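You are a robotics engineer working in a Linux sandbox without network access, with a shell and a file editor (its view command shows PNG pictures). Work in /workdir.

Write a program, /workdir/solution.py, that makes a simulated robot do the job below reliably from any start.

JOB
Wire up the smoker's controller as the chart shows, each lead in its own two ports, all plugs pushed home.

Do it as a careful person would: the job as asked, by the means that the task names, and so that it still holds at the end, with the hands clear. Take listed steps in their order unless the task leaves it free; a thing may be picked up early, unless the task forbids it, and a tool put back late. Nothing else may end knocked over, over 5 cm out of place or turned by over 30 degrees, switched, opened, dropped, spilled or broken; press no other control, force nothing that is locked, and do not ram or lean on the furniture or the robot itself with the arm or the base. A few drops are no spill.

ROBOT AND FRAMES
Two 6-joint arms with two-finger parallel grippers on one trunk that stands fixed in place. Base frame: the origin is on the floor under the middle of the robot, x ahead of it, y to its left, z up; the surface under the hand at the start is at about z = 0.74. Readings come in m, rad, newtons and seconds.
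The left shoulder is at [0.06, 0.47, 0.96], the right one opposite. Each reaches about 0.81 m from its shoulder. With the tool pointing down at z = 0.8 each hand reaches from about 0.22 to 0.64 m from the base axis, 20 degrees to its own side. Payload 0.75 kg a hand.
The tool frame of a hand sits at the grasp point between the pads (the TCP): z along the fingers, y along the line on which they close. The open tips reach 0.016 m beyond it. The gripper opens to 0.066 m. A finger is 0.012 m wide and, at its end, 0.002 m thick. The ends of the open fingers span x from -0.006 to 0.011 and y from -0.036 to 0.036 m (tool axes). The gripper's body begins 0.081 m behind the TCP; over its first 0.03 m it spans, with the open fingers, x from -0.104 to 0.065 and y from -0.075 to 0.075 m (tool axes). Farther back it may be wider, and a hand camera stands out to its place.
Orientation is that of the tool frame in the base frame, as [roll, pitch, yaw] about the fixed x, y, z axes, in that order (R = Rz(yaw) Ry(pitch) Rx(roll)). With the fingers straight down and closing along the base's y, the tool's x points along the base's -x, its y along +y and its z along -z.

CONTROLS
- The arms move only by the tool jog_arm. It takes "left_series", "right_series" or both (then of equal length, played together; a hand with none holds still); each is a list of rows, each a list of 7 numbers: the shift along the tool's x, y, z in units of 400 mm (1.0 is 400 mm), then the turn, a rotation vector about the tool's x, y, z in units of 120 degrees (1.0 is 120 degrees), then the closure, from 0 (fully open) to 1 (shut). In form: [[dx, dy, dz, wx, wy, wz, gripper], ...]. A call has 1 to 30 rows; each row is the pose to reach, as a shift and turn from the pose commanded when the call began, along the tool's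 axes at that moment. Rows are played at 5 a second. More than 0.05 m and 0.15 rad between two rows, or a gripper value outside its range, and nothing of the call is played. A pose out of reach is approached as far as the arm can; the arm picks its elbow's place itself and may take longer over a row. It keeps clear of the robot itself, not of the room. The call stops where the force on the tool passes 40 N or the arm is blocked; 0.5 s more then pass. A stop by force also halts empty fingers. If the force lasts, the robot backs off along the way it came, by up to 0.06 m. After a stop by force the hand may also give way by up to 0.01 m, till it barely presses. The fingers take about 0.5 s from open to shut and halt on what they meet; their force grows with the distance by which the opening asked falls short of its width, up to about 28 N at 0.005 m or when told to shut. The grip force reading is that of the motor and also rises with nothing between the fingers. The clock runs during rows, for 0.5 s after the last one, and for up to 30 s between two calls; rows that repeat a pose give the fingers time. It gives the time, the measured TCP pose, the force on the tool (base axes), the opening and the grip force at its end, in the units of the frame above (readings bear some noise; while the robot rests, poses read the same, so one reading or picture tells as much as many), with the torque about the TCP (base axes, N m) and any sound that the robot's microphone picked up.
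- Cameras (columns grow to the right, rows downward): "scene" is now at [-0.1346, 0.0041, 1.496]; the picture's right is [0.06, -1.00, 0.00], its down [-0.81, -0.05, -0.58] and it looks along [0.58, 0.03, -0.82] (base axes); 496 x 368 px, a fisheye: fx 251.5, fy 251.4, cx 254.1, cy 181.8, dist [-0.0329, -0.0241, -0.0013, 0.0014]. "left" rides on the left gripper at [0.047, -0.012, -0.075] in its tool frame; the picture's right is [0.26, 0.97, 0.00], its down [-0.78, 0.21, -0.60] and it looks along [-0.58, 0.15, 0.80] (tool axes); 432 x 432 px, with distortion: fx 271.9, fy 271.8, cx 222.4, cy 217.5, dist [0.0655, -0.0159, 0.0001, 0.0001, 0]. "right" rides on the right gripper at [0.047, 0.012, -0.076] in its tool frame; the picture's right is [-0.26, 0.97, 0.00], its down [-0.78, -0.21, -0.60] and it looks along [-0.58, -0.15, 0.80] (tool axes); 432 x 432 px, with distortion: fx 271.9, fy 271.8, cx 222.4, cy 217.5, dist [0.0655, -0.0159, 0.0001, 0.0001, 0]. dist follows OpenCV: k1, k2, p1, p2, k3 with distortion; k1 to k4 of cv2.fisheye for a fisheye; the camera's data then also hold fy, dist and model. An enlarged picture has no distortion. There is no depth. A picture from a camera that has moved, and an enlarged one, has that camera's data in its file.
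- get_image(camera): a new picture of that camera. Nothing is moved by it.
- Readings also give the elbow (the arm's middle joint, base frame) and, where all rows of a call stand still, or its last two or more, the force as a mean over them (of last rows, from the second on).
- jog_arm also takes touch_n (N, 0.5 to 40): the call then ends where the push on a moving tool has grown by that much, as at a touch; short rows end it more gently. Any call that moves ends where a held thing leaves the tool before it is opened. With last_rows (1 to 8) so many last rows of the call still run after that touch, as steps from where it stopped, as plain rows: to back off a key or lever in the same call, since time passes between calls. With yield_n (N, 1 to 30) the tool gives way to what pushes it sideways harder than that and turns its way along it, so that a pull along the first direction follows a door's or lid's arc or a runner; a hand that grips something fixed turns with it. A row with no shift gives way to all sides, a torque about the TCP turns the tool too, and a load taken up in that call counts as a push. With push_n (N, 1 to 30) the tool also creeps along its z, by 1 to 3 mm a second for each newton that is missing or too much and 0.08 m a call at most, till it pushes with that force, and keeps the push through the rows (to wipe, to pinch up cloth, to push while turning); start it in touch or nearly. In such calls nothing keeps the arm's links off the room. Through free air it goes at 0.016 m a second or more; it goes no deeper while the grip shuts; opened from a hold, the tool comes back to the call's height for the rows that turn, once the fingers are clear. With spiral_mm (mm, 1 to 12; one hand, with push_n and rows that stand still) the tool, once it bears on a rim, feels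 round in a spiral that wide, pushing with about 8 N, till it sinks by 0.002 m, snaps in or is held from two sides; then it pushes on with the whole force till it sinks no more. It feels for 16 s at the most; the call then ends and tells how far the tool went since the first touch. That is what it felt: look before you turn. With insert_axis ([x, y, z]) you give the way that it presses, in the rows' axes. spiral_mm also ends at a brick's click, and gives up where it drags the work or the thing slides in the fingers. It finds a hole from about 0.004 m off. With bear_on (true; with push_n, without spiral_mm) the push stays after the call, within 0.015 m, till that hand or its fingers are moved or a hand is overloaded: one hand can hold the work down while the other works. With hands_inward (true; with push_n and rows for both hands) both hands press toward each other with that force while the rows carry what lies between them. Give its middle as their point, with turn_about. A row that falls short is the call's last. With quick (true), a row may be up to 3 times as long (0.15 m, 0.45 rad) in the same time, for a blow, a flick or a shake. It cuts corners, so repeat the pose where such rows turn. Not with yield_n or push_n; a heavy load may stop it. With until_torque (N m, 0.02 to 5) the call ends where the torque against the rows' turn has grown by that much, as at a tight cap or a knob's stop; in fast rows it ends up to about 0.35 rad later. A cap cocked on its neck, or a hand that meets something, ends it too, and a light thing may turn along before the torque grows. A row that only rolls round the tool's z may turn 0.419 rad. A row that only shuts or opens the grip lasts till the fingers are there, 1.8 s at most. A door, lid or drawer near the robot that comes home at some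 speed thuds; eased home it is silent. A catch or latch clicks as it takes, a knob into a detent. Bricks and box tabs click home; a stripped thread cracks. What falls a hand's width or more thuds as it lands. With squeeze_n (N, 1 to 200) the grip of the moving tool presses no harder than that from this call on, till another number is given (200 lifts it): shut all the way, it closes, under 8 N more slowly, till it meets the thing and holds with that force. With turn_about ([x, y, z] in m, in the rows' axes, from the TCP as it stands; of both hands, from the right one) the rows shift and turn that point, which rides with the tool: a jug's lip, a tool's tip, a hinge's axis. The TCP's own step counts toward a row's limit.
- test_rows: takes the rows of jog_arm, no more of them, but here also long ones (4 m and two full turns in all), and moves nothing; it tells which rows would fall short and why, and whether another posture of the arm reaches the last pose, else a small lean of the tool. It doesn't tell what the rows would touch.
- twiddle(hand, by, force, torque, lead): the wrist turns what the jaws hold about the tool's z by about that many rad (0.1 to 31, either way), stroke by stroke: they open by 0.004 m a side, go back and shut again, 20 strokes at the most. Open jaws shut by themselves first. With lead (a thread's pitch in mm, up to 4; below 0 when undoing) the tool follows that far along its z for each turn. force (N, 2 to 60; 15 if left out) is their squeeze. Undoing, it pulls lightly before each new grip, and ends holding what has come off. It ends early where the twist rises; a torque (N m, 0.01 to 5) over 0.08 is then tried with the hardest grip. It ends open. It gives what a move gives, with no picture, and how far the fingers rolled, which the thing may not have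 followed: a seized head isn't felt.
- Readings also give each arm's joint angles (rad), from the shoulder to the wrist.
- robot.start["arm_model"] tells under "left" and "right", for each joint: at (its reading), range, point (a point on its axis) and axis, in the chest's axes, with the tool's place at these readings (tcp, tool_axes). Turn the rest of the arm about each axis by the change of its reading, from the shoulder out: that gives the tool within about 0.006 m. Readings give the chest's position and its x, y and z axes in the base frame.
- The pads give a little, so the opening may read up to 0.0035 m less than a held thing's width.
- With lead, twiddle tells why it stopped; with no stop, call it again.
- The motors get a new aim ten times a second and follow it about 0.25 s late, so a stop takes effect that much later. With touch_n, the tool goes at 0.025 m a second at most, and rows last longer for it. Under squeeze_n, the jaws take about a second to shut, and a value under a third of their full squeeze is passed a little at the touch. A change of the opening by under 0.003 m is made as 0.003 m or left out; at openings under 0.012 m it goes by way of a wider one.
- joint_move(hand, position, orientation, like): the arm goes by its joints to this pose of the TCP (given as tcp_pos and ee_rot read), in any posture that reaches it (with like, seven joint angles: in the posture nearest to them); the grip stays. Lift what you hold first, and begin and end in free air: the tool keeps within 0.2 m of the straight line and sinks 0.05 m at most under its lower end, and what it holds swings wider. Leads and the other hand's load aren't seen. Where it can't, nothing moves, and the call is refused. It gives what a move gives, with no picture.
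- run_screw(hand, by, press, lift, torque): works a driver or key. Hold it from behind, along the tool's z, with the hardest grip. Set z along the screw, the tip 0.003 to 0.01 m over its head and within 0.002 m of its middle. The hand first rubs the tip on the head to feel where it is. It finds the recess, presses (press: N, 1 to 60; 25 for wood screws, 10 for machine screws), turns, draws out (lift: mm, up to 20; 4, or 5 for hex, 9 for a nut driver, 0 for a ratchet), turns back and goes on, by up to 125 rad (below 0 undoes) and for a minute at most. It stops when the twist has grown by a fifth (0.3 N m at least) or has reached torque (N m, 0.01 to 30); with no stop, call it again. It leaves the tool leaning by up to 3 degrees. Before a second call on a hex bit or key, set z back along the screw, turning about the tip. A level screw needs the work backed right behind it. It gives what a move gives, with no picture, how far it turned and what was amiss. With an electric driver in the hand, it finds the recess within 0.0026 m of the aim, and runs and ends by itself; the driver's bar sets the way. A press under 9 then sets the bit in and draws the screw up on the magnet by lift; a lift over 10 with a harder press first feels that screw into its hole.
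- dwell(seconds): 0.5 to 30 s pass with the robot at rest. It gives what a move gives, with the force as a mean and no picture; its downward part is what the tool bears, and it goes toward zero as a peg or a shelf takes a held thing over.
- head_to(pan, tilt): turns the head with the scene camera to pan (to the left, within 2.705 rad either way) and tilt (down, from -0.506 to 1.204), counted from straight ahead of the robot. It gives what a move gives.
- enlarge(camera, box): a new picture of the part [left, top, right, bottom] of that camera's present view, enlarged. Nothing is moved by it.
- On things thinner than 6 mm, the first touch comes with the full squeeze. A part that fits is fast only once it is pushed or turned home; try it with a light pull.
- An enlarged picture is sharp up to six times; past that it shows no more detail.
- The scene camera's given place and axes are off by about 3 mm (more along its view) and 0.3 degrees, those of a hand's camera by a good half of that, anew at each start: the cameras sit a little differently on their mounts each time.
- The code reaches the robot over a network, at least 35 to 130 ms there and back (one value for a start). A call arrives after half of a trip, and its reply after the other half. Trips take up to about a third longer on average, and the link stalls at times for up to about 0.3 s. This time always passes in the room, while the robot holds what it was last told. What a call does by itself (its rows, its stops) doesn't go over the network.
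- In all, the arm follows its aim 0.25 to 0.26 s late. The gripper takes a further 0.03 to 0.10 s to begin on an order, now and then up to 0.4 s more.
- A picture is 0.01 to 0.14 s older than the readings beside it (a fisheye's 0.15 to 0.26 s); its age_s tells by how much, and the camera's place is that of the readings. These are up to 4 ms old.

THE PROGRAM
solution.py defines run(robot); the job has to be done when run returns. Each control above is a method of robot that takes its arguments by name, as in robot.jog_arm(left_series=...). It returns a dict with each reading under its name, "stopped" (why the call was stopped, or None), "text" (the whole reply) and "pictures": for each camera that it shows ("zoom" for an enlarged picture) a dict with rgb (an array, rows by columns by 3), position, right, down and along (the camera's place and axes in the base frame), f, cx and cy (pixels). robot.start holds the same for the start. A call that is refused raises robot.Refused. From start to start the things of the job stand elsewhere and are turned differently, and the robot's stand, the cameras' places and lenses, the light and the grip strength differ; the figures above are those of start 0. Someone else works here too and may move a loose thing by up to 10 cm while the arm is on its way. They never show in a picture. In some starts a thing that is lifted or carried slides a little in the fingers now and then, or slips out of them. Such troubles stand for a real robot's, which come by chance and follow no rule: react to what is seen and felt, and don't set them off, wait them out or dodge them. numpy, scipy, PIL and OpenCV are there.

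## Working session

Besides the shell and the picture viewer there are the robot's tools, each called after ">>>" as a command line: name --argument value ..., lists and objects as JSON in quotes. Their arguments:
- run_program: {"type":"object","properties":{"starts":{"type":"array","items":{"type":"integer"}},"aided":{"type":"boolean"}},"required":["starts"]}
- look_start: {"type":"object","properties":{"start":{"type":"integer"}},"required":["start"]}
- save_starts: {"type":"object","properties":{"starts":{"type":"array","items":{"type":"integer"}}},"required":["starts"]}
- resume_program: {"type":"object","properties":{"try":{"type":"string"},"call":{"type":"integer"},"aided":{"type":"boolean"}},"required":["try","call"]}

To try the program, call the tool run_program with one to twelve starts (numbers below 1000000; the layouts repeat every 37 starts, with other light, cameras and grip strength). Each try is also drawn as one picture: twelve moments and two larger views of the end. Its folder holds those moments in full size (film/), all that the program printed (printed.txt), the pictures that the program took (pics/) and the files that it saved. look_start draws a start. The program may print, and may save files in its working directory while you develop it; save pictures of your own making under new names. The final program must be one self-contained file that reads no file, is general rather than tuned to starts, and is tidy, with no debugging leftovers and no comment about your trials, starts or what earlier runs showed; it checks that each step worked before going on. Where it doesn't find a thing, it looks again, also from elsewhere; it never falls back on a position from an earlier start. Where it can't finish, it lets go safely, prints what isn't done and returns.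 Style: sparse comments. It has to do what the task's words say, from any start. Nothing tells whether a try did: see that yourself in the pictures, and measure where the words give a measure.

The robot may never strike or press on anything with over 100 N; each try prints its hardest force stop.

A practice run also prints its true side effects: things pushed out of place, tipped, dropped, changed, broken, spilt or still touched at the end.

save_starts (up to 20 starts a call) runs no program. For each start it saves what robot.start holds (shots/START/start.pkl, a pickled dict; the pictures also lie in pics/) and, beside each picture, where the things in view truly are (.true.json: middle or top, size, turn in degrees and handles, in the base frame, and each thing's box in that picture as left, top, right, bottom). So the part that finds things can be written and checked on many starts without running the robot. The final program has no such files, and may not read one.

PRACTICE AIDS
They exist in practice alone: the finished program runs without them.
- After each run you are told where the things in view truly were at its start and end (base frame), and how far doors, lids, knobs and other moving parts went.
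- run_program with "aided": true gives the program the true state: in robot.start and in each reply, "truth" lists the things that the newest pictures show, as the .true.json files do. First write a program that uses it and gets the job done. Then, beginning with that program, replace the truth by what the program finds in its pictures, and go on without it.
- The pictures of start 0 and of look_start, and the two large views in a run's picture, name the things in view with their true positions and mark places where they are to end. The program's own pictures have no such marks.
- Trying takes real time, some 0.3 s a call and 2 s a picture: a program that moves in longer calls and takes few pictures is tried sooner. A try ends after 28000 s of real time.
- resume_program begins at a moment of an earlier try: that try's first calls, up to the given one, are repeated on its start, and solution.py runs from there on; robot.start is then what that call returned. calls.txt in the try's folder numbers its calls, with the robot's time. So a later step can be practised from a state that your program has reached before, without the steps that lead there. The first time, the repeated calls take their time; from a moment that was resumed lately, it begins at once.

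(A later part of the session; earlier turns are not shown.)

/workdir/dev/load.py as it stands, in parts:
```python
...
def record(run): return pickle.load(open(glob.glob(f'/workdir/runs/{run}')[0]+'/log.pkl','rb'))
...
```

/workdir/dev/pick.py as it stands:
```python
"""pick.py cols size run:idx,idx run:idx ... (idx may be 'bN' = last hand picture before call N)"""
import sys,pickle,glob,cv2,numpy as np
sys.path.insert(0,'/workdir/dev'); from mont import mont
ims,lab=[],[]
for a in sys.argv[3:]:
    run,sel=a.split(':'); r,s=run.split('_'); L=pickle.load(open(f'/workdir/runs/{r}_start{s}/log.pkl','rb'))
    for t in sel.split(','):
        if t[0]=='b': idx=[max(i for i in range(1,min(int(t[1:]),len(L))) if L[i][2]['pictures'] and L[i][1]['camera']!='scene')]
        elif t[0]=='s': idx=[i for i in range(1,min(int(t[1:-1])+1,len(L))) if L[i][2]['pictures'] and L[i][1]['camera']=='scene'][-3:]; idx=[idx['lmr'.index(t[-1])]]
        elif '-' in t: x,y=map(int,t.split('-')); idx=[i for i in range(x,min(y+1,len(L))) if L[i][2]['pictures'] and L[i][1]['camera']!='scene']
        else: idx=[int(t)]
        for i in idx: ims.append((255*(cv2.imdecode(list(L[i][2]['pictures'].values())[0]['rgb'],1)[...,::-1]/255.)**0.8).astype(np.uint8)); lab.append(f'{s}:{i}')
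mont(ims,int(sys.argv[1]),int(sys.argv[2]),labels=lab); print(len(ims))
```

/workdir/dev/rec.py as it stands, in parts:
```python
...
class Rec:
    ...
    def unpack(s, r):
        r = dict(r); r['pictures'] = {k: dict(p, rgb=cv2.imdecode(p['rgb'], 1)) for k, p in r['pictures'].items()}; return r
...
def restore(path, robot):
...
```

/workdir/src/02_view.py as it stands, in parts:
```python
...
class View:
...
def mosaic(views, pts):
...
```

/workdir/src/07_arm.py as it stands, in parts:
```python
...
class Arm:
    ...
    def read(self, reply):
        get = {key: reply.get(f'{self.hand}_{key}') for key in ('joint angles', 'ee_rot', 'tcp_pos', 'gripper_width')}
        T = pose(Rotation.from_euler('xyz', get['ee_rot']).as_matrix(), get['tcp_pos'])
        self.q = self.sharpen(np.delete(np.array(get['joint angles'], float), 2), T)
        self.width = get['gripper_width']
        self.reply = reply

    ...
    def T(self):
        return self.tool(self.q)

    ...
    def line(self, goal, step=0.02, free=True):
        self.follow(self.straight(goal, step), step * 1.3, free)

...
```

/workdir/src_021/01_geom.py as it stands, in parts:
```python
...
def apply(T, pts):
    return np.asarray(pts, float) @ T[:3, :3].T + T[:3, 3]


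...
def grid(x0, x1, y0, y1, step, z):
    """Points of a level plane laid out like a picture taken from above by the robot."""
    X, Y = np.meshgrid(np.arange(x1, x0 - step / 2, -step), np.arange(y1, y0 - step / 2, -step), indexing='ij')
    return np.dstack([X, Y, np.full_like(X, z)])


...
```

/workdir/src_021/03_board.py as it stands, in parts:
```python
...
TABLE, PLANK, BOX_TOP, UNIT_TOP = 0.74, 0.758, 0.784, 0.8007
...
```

```bash
cd /workdir; for s in 39 44; do grep -v '^$' runs/022_start$s/printed.txt | tail -26 | head -17 | cut -c1-200; done; cat > dev/calls.py <<'E'
import pickle,sys,numpy as np
L=pickle.load(open(f'/workdir/runs/{sys.argv[1].replace("_","_start")}/log.pkl','rb'))
for i in range(int(sys.argv[2]),min(int(sys.argv[3])+1,len(L))):
    e=L[i]
    if e[0]=='jog_arm':
        h='left' if 'left_series' in e[1] else 'right'
        r=e[2]; print(i,h[0],len(e[1][h+'_series']),np.round(r[h+'_tcp_pos'],3),np.round(np.delete(r[h+'_joint angles'],2),2),r[h+'_force'],r[h+'_gripper_width'],(r['stopped'] or '')[:60],r.get('heard') or '')
E
python3 dev/calls.py 022_39 433 460; python3 dev/calls.py 022_44 515 540; python3 dev/pick.py 3 600 022_39:s433m,s433r,436-460 022_44:s515r
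```

```text
  push 11 [-0.4 -0.7 4.2] [-0.3 -0.6 19.8] 
  push 15 [-1.8326 -0.7156 -0.7745] [ 1.  0.4 24.3] snap
 stands 0.8938 [-1.2664 -0.1448 -0.1924]
 seated True [-1.2664 -0.1448 -0.1924] [ 0.0016 0.0055 -1.  ]
MARK 427 t 563
inspect 0:0.73/0.6 2:0.59/0.5 11:0.80/-0.0 7:0.81/0.2 9:0.83/-0.7 10:0.75/-0.6 8:0.86/-0.3 4:0.76/0.7 5:0.72/1.0 3:0.84/-0.0
survey ora0:0.349/-0.170/132/0.93,0.509/-0.459/-72/0.91
options ora:3.5
MOVE 433 right orange [ 0.3489 -0.17 ] port None [20. 0. 0. 0.] 1 
 sight 2 0.8875 [ 0.3499 -0.17  0.7494] [-0.6856 0.728 -0.0083]
 sight 3 0.8875 [ 0.3498 -0.1702 0.7489] [-0.6835 0.7299 -0.0001]
 sight 3 0.8875 [ 0.3494 -0.1704 0.7487] [-0.6841 0.7294 -0.0064]
 down [20. 0.] 0.034 [-1.9333 0.3847 -1.7656] [-11.3 -5.2  4.8]
 in hand 1 0.5813 [3. 0.4 9.5] [ 0. 20.3] 0.0135
 set down 0.469 [ 0.3132 -0.1   0.7475] [-0.0007 -1.   -0.  ]
Leaving another way: the right arm finds no free way.
Leaving another way: the right arm finds no free way.
  push 11 [ 0.3 -0.5 3.5] [ 1.3 -0.1 16.8] 
  push 15 [-0.5816 -0.1964 -0.6934] [ 5.1 4.6 20.6] snap
 stands 0.5375 [-0.3468 -0.0899 -0.158 ]
 seated True [-0.3468 -0.0899 -0.158 ] [-0.0026 0.0022 -1.  ]
MARK 509 t 726
inspect 0:0.79/0.9 1:0.86/0.2 2:0.79/0.1 10:0.76/-0.7 7:0.85/0.1 8:0.86/-0.4 6:0.67/-0.4 9:0.83/-0.5 5:0.76/1.3 3:0.82/-0.1
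survey gre0:0.236/-0.522/-66/0.92
options gre:4.5
MOVE 515 right green [ 0.236 -0.522] port None [40. 15. 0. 0.] -1 
 sight 2 0.8375 [ 0.2329 -0.5172 0.7468] [ 0.432 -0.9014 -0.0308]
 sight 2 0.8812 [ 0.2328 -0.5171 0.7459] [ 0.4356 -0.9001 0.0048]
 sight 2 0.8812 [ 0.2327 -0.5173 0.746 ] [ 0.4371 -0.8993 0.0139]
 down [40. 15.] 0.0372 [-0.8492 0.7763 0.6027] [ 9. -6.4 12.1]
 in hand 7 0.6375 [-0.9 0.8 6.3] [ 1.2 -38.5] 0.0134
 set down 0.4917 [ 0.3437 -0.3   0.7475] [ 0.0204 -0.9998 0.0002]
Leaving another way: the right arm finds no free way.
Leaving another way: the right arm finds no free way.
434 r 15 [ 0.354 -0.182  0.834] [0.61 0.46 1.75 0.39 1.07 1.16] [-9.5, -8.1, 2.2] 0.0238  
435 r 3 [ 0.354 -0.181  0.833] [0.62 0.47 1.75 0.39 1.07 1.16] [-8.4, -6.7, 2.7] 0.0396  
437 r 4 [ 0.359 -0.183  0.791] [0.61 0.56 1.76 0.42 0.97 1.09] [2.2, 1.1, 5.3] 0.0337  
439 r 3 [ 0.357 -0.182  0.768] [0.61 0.61 1.77 0.44 0.92 1.06] [3.5, 1.5, 4.5] 0.0337  
441 r 3 [ 0.354 -0.181  0.759] [0.61 0.63 1.78 0.45 0.88 1.03] [2.7, 0.5, 5.4] 0.0337  
442 r 1 [ 0.354 -0.182  0.757] [0.61 0.63 1.78 0.45 0.89 1.03] [-11.3, -5.2, 4.8] 0.0337  
443 r 4 [ 0.356 -0.182  0.757] [0.61 0.63 1.78 0.45 0.89 1.03] [-10.1, -6.5, 3.1] 0.0135  
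444 r 4 [ 0.358 -0.183  0.808] [0.6  0.52 1.77 0.41 1.   1.1 ] [-2.2, -1.2, -7.4] 0.0135  
446 r 30 [ 0.367 -0.132  1.081] [ 0.85  0.11  1.4  -0.04  1.31 -0.07] [-9.3, -10.6, -8.3] 0.0135  
447 r 30 [ 0.323 -0.045  0.906] [ 1.1   0.62  1.18 -0.21  1.43 -0.52] [1.9, 3.1, 4.5] 0.0135  
448 r 9 [ 0.325 -0.106  0.8  ] [ 1.03  0.79  1.29 -0.21  1.43 -0.52] [0.2, 1.1, 3.9] 0.0135  
449 r 6 [ 0.322 -0.107  0.759] [ 1.03  0.86  1.3  -0.2   1.34 -0.51] [3.0, 4.5, 8.7] 0.0135  
450 r 3 [ 0.32  -0.106  0.759] [ 1.04  0.86  1.3  -0.2   1.35 -0.5 ] [-0.2, 5.4, 12.0] 0.0297  
451 r 1 [ 0.32  -0.106  0.759] [ 1.04  0.86  1.3  -0.2   1.35 -0.5 ] [-1.1, 1.3, 10.3] 0.03  
452 r 1 [ 0.32  -0.106  0.759] [ 1.04  0.86  1.3  -0.2   1.35 -0.5 ] [-0.2, 1.2, 9.9] 0.03  
453 r 1 [ 0.32  -0.106  0.759] [ 1.04  0.86  1.3  -0.2   1.35 -0.5 ] [-6.8, -9.3, 9.1] 0.03  
454 l 3 [0.301 0.531 1.045] [-0.31 -0.38  2.    0.08  1.5  -0.31] [0.5, -0.1, -0.2] 0.0238  
455 r 1 [ 0.32  -0.106  0.759] [ 1.04  0.86  1.3  -0.2   1.35 -0.5 ] [-7.3, -9.7, 8.5] 0.03  
456 r 1 [ 0.32  -0.106  0.759] [ 1.04  0.86  1.3  -0.2   1.35 -0.5 ] [-8.8, -11.3, 9.7] 0.03  
457 r 1 [ 0.32  -0.106  0.759] [ 1.04  0.86  1.3  -0.2   1.35 -0.5 ] [3.3, 9.0, 10.1] 0.03  
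458 r 3 [ 0.32  -0.106  0.759] [ 1.04  0.86  1.3  -0.2   1.35 -0.5 ] [4.0, 8.3, 9.5] 0.0304  
516 r 10 [ 0.243 -0.522  0.837] [-0.55  0.28  2.27  0.27  1.31  0.17] [4.2, -1.9, 4.9] 0.0237  
517 r 3 [ 0.242 -0.522  0.836] [-0.56  0.28  2.27  0.27  1.31  0.17] [5.4, -1.3, 4.3] 0.0396  
519 r 4 [ 0.241 -0.517  0.786] [-0.53  0.46  2.26  0.28  1.17  0.14] [-9.0, 3.4, 5.7] 0.0367  
521 r 1 [ 0.241 -0.519  0.767] [-0.53  0.49  2.28  0.28  1.08  0.12] [3.2, -3.5, 4.3] 0.0367  
523 r 4 [ 0.238 -0.518  0.757] [-0.52  0.52  2.29  0.28  1.03  0.12] [9.0, -6.4, 12.1] 0.0365  
524 r 4 [ 0.24  -0.516  0.757] [-0.52  0.52  2.29  0.3   1.03  0.12] [9.7, -3.8, 11.6] 0.0134  
525 r 4 [ 0.253 -0.516  0.808] [-0.5   0.35  2.27  0.29  1.19  0.17] [-2.7, 2.1, -8.3] 0.0134  
527 r 30 [ 0.304 -0.388  1.08 ] [-0.18 -0.88  2.51  0.93  0.9   0.53] [-9.2, -1.6, -6.4] 0.0133  
528 r 30 [ 0.342 -0.214  0.95 ] [ 0.4  -0.07  2.3   1.2   0.75  0.69] [0.7, 2.7, 3.9] 0.0133  
529 r 13 [ 0.348 -0.304  0.796] [0.13 0.36 2.34 1.2  0.76 0.68] [-9.6, -0.4, 5.4] 0.0133  
530 r 5 [ 0.348 -0.304  0.759] [0.13 0.49 2.33 1.34 0.72 0.5 ] [-8.3, -2.8, 6.7] 0.0133  
531 r 3 [ 0.348 -0.304  0.759] [0.13 0.49 2.33 1.34 0.71 0.5 ] [4.0, -1.0, -0.3] 0.0303  
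532 r 1 [ 0.349 -0.304  0.759] [0.13 0.49 2.33 1.34 0.71 0.5 ] [-8.9, -1.5, 6.5] 0.0303  
533 r 1 [ 0.349 -0.304  0.759] [0.13 0.49 2.33 1.34 0.71 0.5 ] [3.0, 0.7, 2.7] 0.0303  
534 r 1 [ 0.349 -0.304  0.759] [0.13 0.49 2.33 1.34 0.71 0.5 ] [3.9, -0.4, 3.6] 0.0303  
535 l 3 [0.295 0.542 1.039] [-0.28 -0.36  2.   -0.02  1.51 -0.31] [0.4, -0.3, -0.8] 0.0237  
536 r 1 [ 0.348 -0.304  0.758] [0.13 0.49 2.33 1.34 0.71 0.5 ] [0.9, -0.9, 4.2] 0.0303  
537 r 1 [ 0.349 -0.304  0.759] [0.13 0.49 2.33 1.34 0.71 0.5 ] [-7.1, -2.0, 4.7] 0.0303  
538 r 1 [ 0.35  -0.304  0.759] [0.13 0.49 2.33 1.35 0.71 0.49] [3.0, 1.3, 2.5] 0.0303  
539 r 3 [ 0.349 -0.304  0.759] [0.13 0.49 2.33 1.35 0.71 0.49] [2.6, 1.4, 2.4] 0.0303  
7
```

View /workdir/pics/m.png

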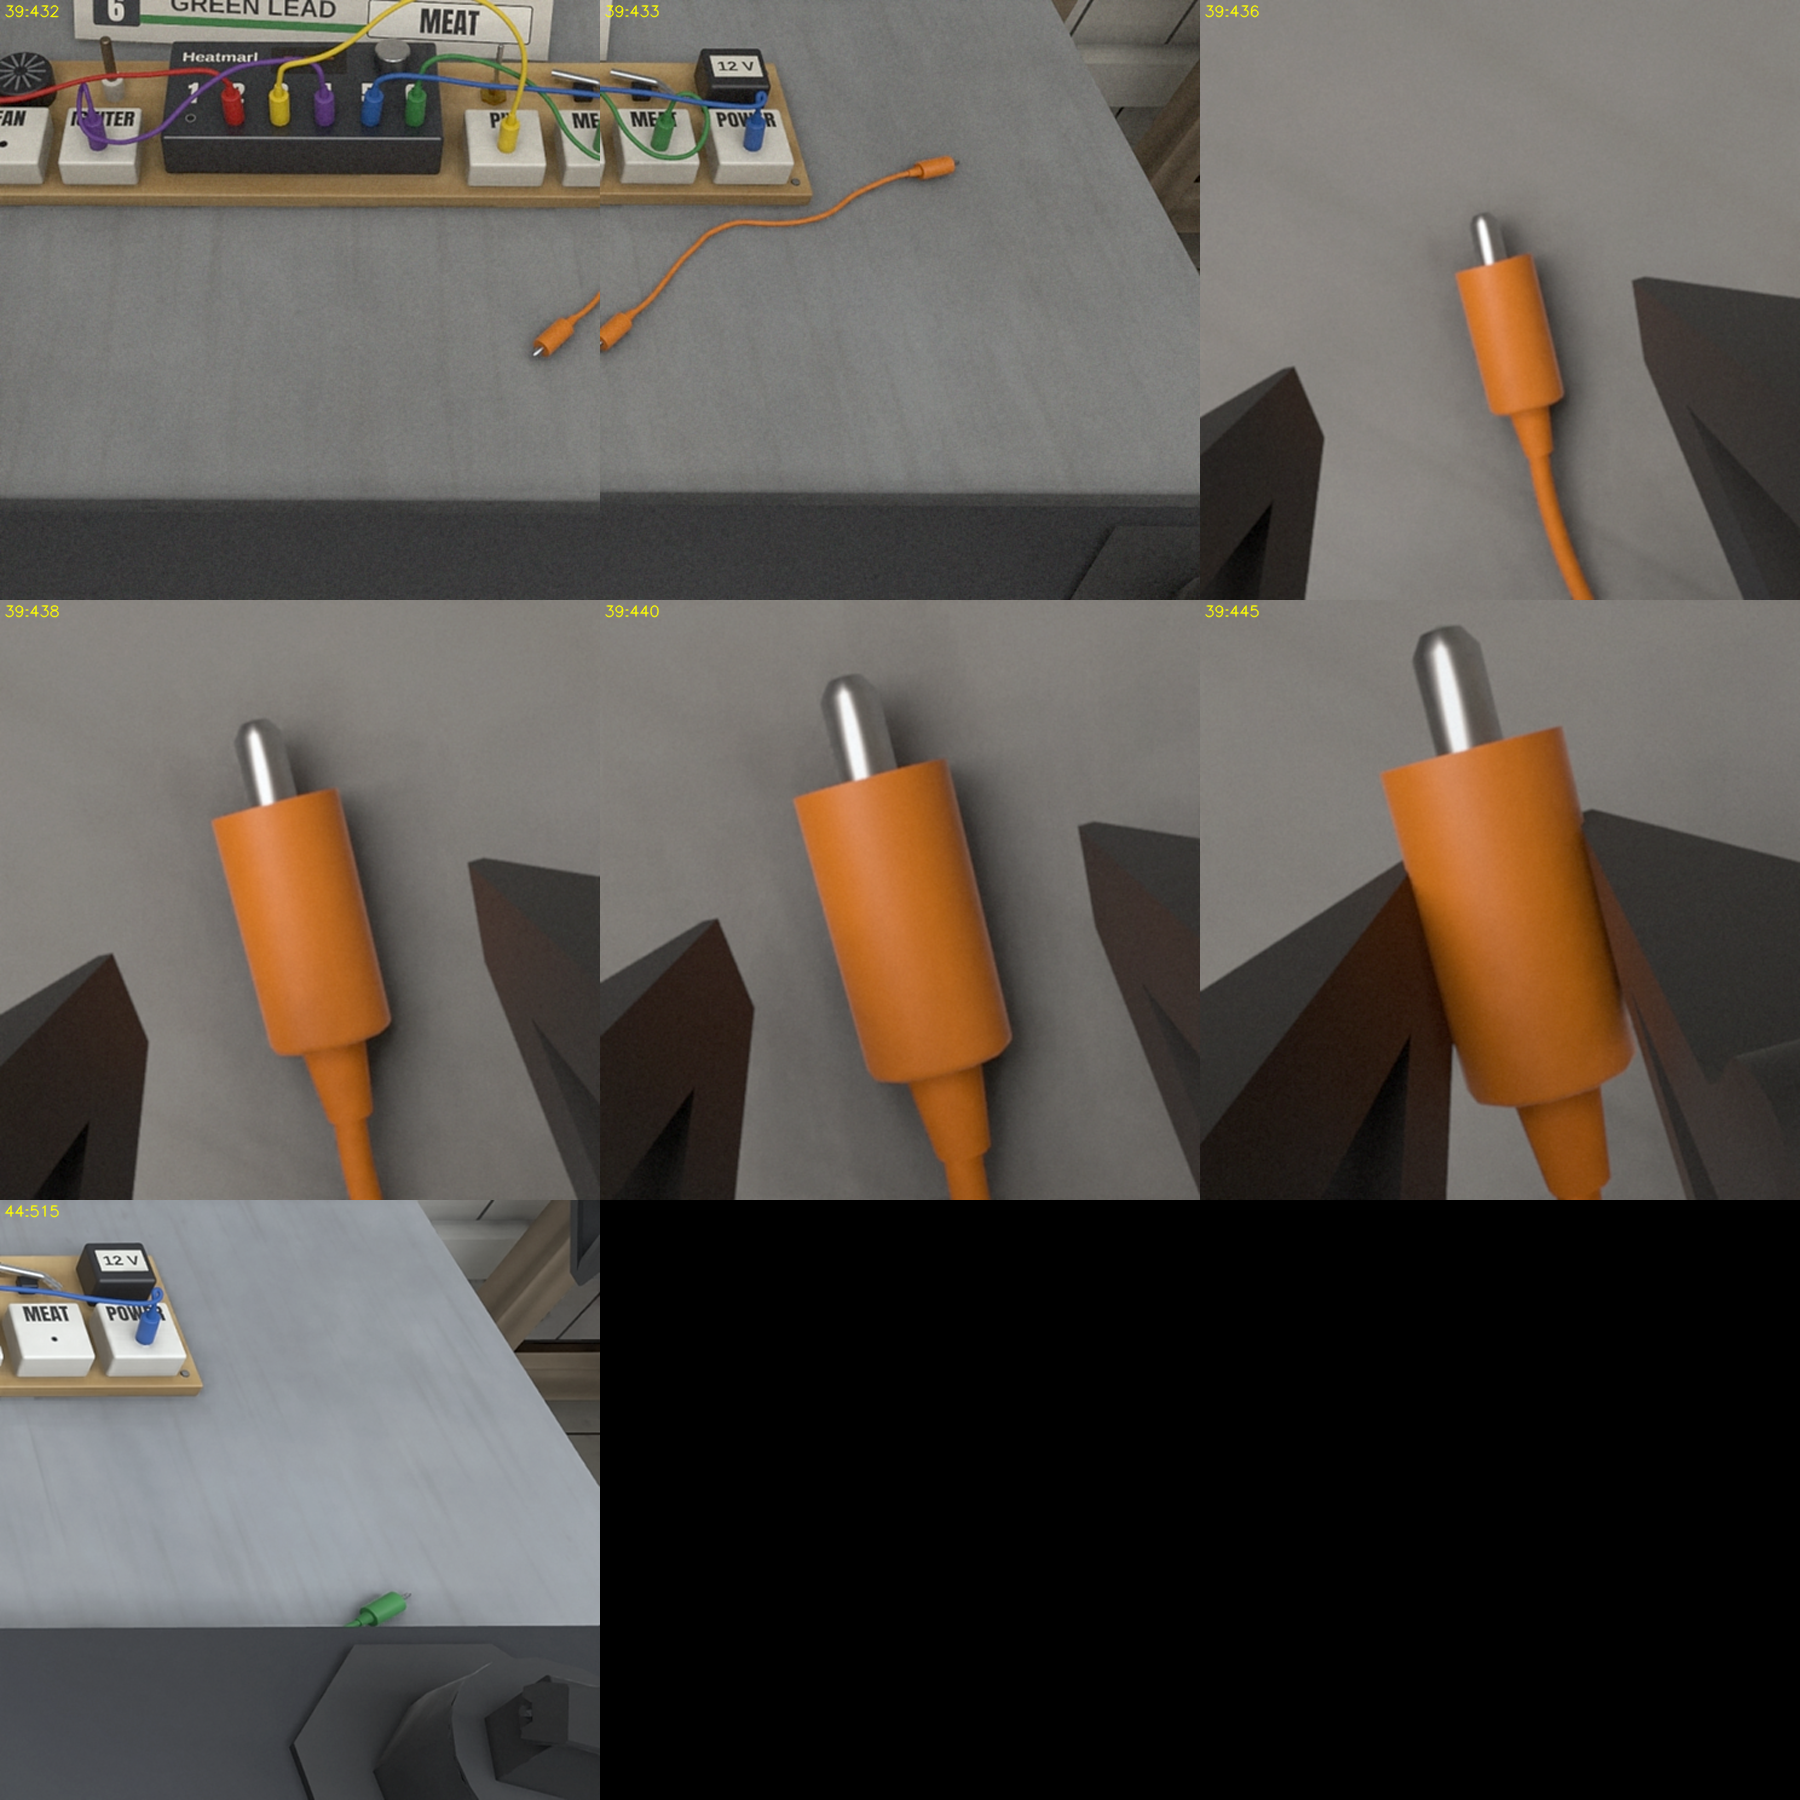

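View /workdir/runs/022_start39/film.png

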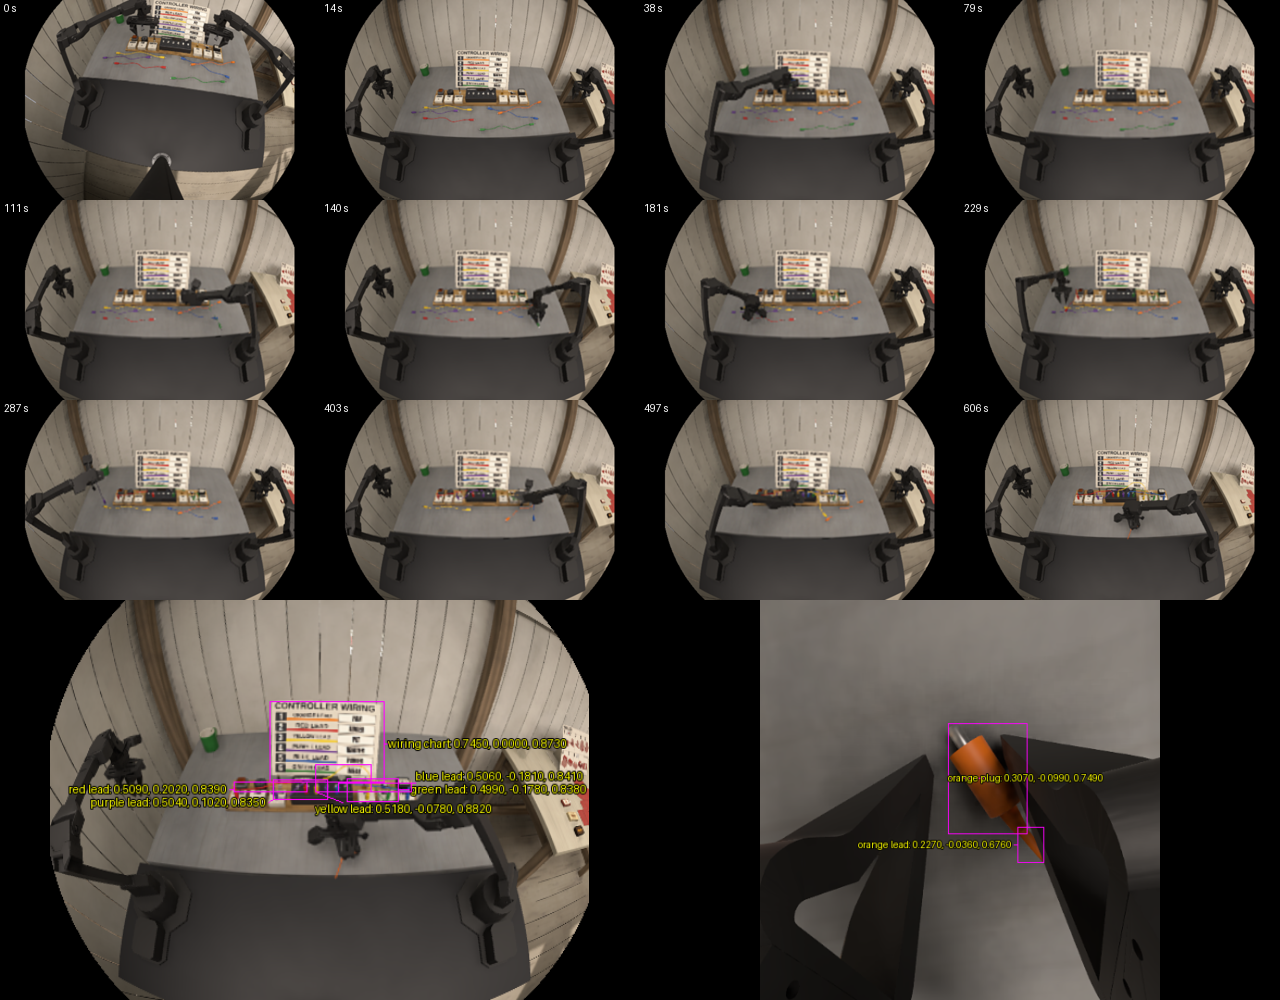

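```bash
cd /workdir; cat > dev/t2.py <<'E'
exec(open('/workdir/dev/load.py').read())
class R: Refused=KeyError
ims=[]
for s in (37,39,48,44):
    L=record(f'022_start{s}'); st=sorted(glob.glob(f'/workdir/runs/022_start{s}/state_*'),key=lambda f:int(f.split('_')[-1][:-4]))[0]; job=restore(st,R); n=int(st.split('_')[-1][:-4])
    V=[View(Rec.unpack(None,L[i][2])['pictures']['zoom']) for i in range(n+1,n+6) if L[i][0]=='enlarge' and L[i][1]['camera']=='scene'][:3]
    for v in V: v.T=v.given@job.board.camera_error
    img=mosaic(V,apply(job.board.T,grid(-0.35,0.1,-0.8,0.8,0.001,TABLE)))[0].astype(np.uint8)
    for x in (0,-0.1,-0.2,-0.3): cv2.line(img,(0,int((0.1-x)*1000)),(60,int((0.1-x)*1000)),(255,0,0),1); cv2.line(img,(780,int((0.1-x)*1000)),(820,int((0.1-x)*1000)),(255,0,0),1)
    ims.append(img); print(job.board.T[:2,3])
cv2.imwrite('/workdir/pics/m.png',np.vstack(ims)[...,::-1])
E
python3 dev/t2.py;  sed -n '/MOVE 132 /,/MOVE 264 /p' runs/022_start43/printed.txt | grep -v '^$' | grep -v sight | cut -c1-130 | head -70
```

```text
[ 0.5054 -0.044 ]
[0.5019 0.0135]
[ 0.5514 -0.1344]
[ 0.455  -0.0883]
MOVE 132 right orange [ 0.3416 -0.387 ] port 1 [ 32.  0. 40. -10.] 1 
 down [32. 0.] 0.034 [-0.7025 -0.466 -0.2934] [3. 2. 4.9]
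 in hand 1 0.7 [ 2.5 -0.6 11.2] [ 0.7 32.3] 0.0134
 lay None 30 0 0.17 30 11
 in hand 1 0.6562 [ 2.6 -0.4 11.1] [-0.1 32. ] 0.0134
 ring 0.9595 [-0.9 0.1 -2.4]
 ring 0.9436 [-1.2 -0.3 -2.1]
 in hand 1 0.625 [ 2.6 -0.4 11.2] [-0.2 31.9] 0.0134
 dab [0. 0.] [-0.382 -0.1443 -1.3166]
  push 7 [-0.9 -1.  6.1] [ 0.1 -1.9 10.6] 
  push 11 [-2. -2.1 -0.2] [ 1.1 -0.9 14.7] snap
 stands 0.7188 [-1.0829 -0.8211 0.3948]
 seated True [-1.0829 -0.8211 0.3948] [ 0.0075 0.0088 -0.9999]
MARK 162 t 233
inspect 1:0.79/-0.2 10:0.74/0.3 5:0.78/1.7
survey red1:0.282/0.329/90/0.95,0.294/-0.005/-90/0.95 yel2:0.349/-0.079/-96/0.93,0.369/0.255/84/0.76,0.365/0.238/-114/0.60 gre0:0.
options red:4.6 ora:-8.4 yel:8.4 gre:4.4 pur:6.7
MOVE 168 left orange [0.4499 0.1477] port 1 [ 40.  0. 50. -10.] 1 UNPLUG
 stands 0.8875 [-1.534  0.0031 1.3894]
 stands 0.8875 [-0.7476 0.0304 0.6215]
 stands 0.8938 [-0.7082 -0.1714 0.4162]
 pull 8 [-0.227 -0.1002 0.7332] [ -2.1  1. -17.5] 0.0138 
 pull 11 [-0.2999 -0.6209 1.8546] [ -3.8  3.5 -19.3] 0.0138 
 pull 14 [ 0.2 -0.5 2.6] [ 0.2 -5.4 -23.2] 0.0138 
 pull 17 [ 0.3 -0.8 3.3] [ -2.2 -2.1 -28. ] 0.0138 
 pull 20 [ 11.6 -11.4 45.1] [ 1.8 -2.4 -8.4] 0.0138 pop
 in hand 1 0.6937 [ 4.7 0.6 10.3] [ 0.5 35.7] 0.0138
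 lay None 30 20 0.17 18 12
 in hand 1 0.7 [ 4.5 0.7 10.9] [ 0.5 37.4] 0.0138
 ring 0.961 [-0.1109 0.584 -0.6661]
 ring 0.9494 [-0.4331 0.6029 -0.4865]
 in hand 1 0.6687 [ 4.4 0.6 11.2] [ 0.2 38.5] 0.0138
 dab [0. 0.] [-0.7 -2.  0.4]
  push 7 [-0.6 -1.8 10. ] [ 0.2 -0.6 13.9] 
 dab [0. 0.] [ 0.8526 1.1151 -1.5305]
  push 7 [0.7 1.5 4.9] [-4.4 10.2 13.6] 
  push 11 [0.5463 1.3466 0.7751] [ 0.1 -1.1 19.9] snap
 stands 0.8 [0.6448 0.7929 0.1616]
 seated True [0.6448 0.7929 0.1616] [ 0.0142 -0.0177 -0.9997]
MARK 208 t 297
inspect 1:0.82/0.2 10:0.72/0.4 5:0.78/1.7
survey red1:0.282/0.329/90/0.95,0.294/-0.005/-90/0.95 ora1:0.243/0.045/-126/0.94 yel2:0.369/0.255/84/0.94,0.349/-0.079/-96/0.93 gr
MOVE 214 right blue [ 0.4493 -0.3973] port 5 [ 40. -20. -20.  0.] 1 UNPLUG
 stands 0.8875 [0.8788 0.1356 1.605 ]
 stands 0.875 [1.0967 0.2219 1.3613]
 stands 0.875 [1.1342 0.2837 1.1119]
 pull 8 [0.6 0.2 2.7] [ -1.2 -1.2 -20.5] 0.0134 
 pull 11 [ 8.9 3.5 20.7] [ 1.2 -0.5 -8.5] 0.0138 pop
 in hand 7 0.7312 [ 5.4 -0.5 10. ] [-1.4 36. ] 0.0138
 in hand 1 0.7063 [ 5.4 -0.5 10.1] [-1.2 35.4] 0.0138
 ring 0.9699 [ 2.9 -0.6 -0.4]
 ring 0.9554 [ 1.6157 -0.4193 -0.2848]
 in hand 1 0.675 [ 5.4 -0.5 9.9] [-1.1 35.1] 0.0138
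 dab [0. 0.] [ 2.5 0. -0.5]
 dab [0. 0.] [ 0.72  1.0747 -0.9984]
  push 7 [0.8 0.6 8.9] [-1.8 2.6 19.7] 
  push 11 [0.7 0.6 9. ] [-3.1 -1.6 26.3] 
 ring 0.9554 [ 1.5483 0.1192 -0.0478]
 in hand 1 0.7125 [ 5.3 -0.5 9.7] [-0.4 32.3] 0.0138
 dab [0.5 0. ] [-0.7445 -0.0833 -1.4871]
  push 7 [-1.6 -0.4 5.4] [ 2.7 -2.3 11.1] 
  push 11 [-2.1 -0.3 4.2] [ 7.8 0. 19.3] 
  push 15 [-3.9 -0.  0.1] [ 8.2 -1.1 18.7] snap
 stands 0.8688 [-1.084  0.3659 0.5023]
 seated True [-1.084  0.3659 0.5023] [ 0.0071 -0.0105 -0.9999]
MARK 258 t 349
inspect 1:0.83/0.2 10:0.72/0.2 5:0.81/-0.0
survey red1:0.282/0.329/90/0.96,0.294/-0.005/-90/0.95 ora1:0.243/0.045/-126/0.94 yel2:0.369/0.255/84/0.94,0.349/-0.079/-96/0.93 gr
options red:4.4 ora:-8.9 yel:8.2 gre:4.4 pur:6.7
MOVE 264 left orange [0.2426 0.045 ] port 6 [40. 0. 0. 0.] 1 
```

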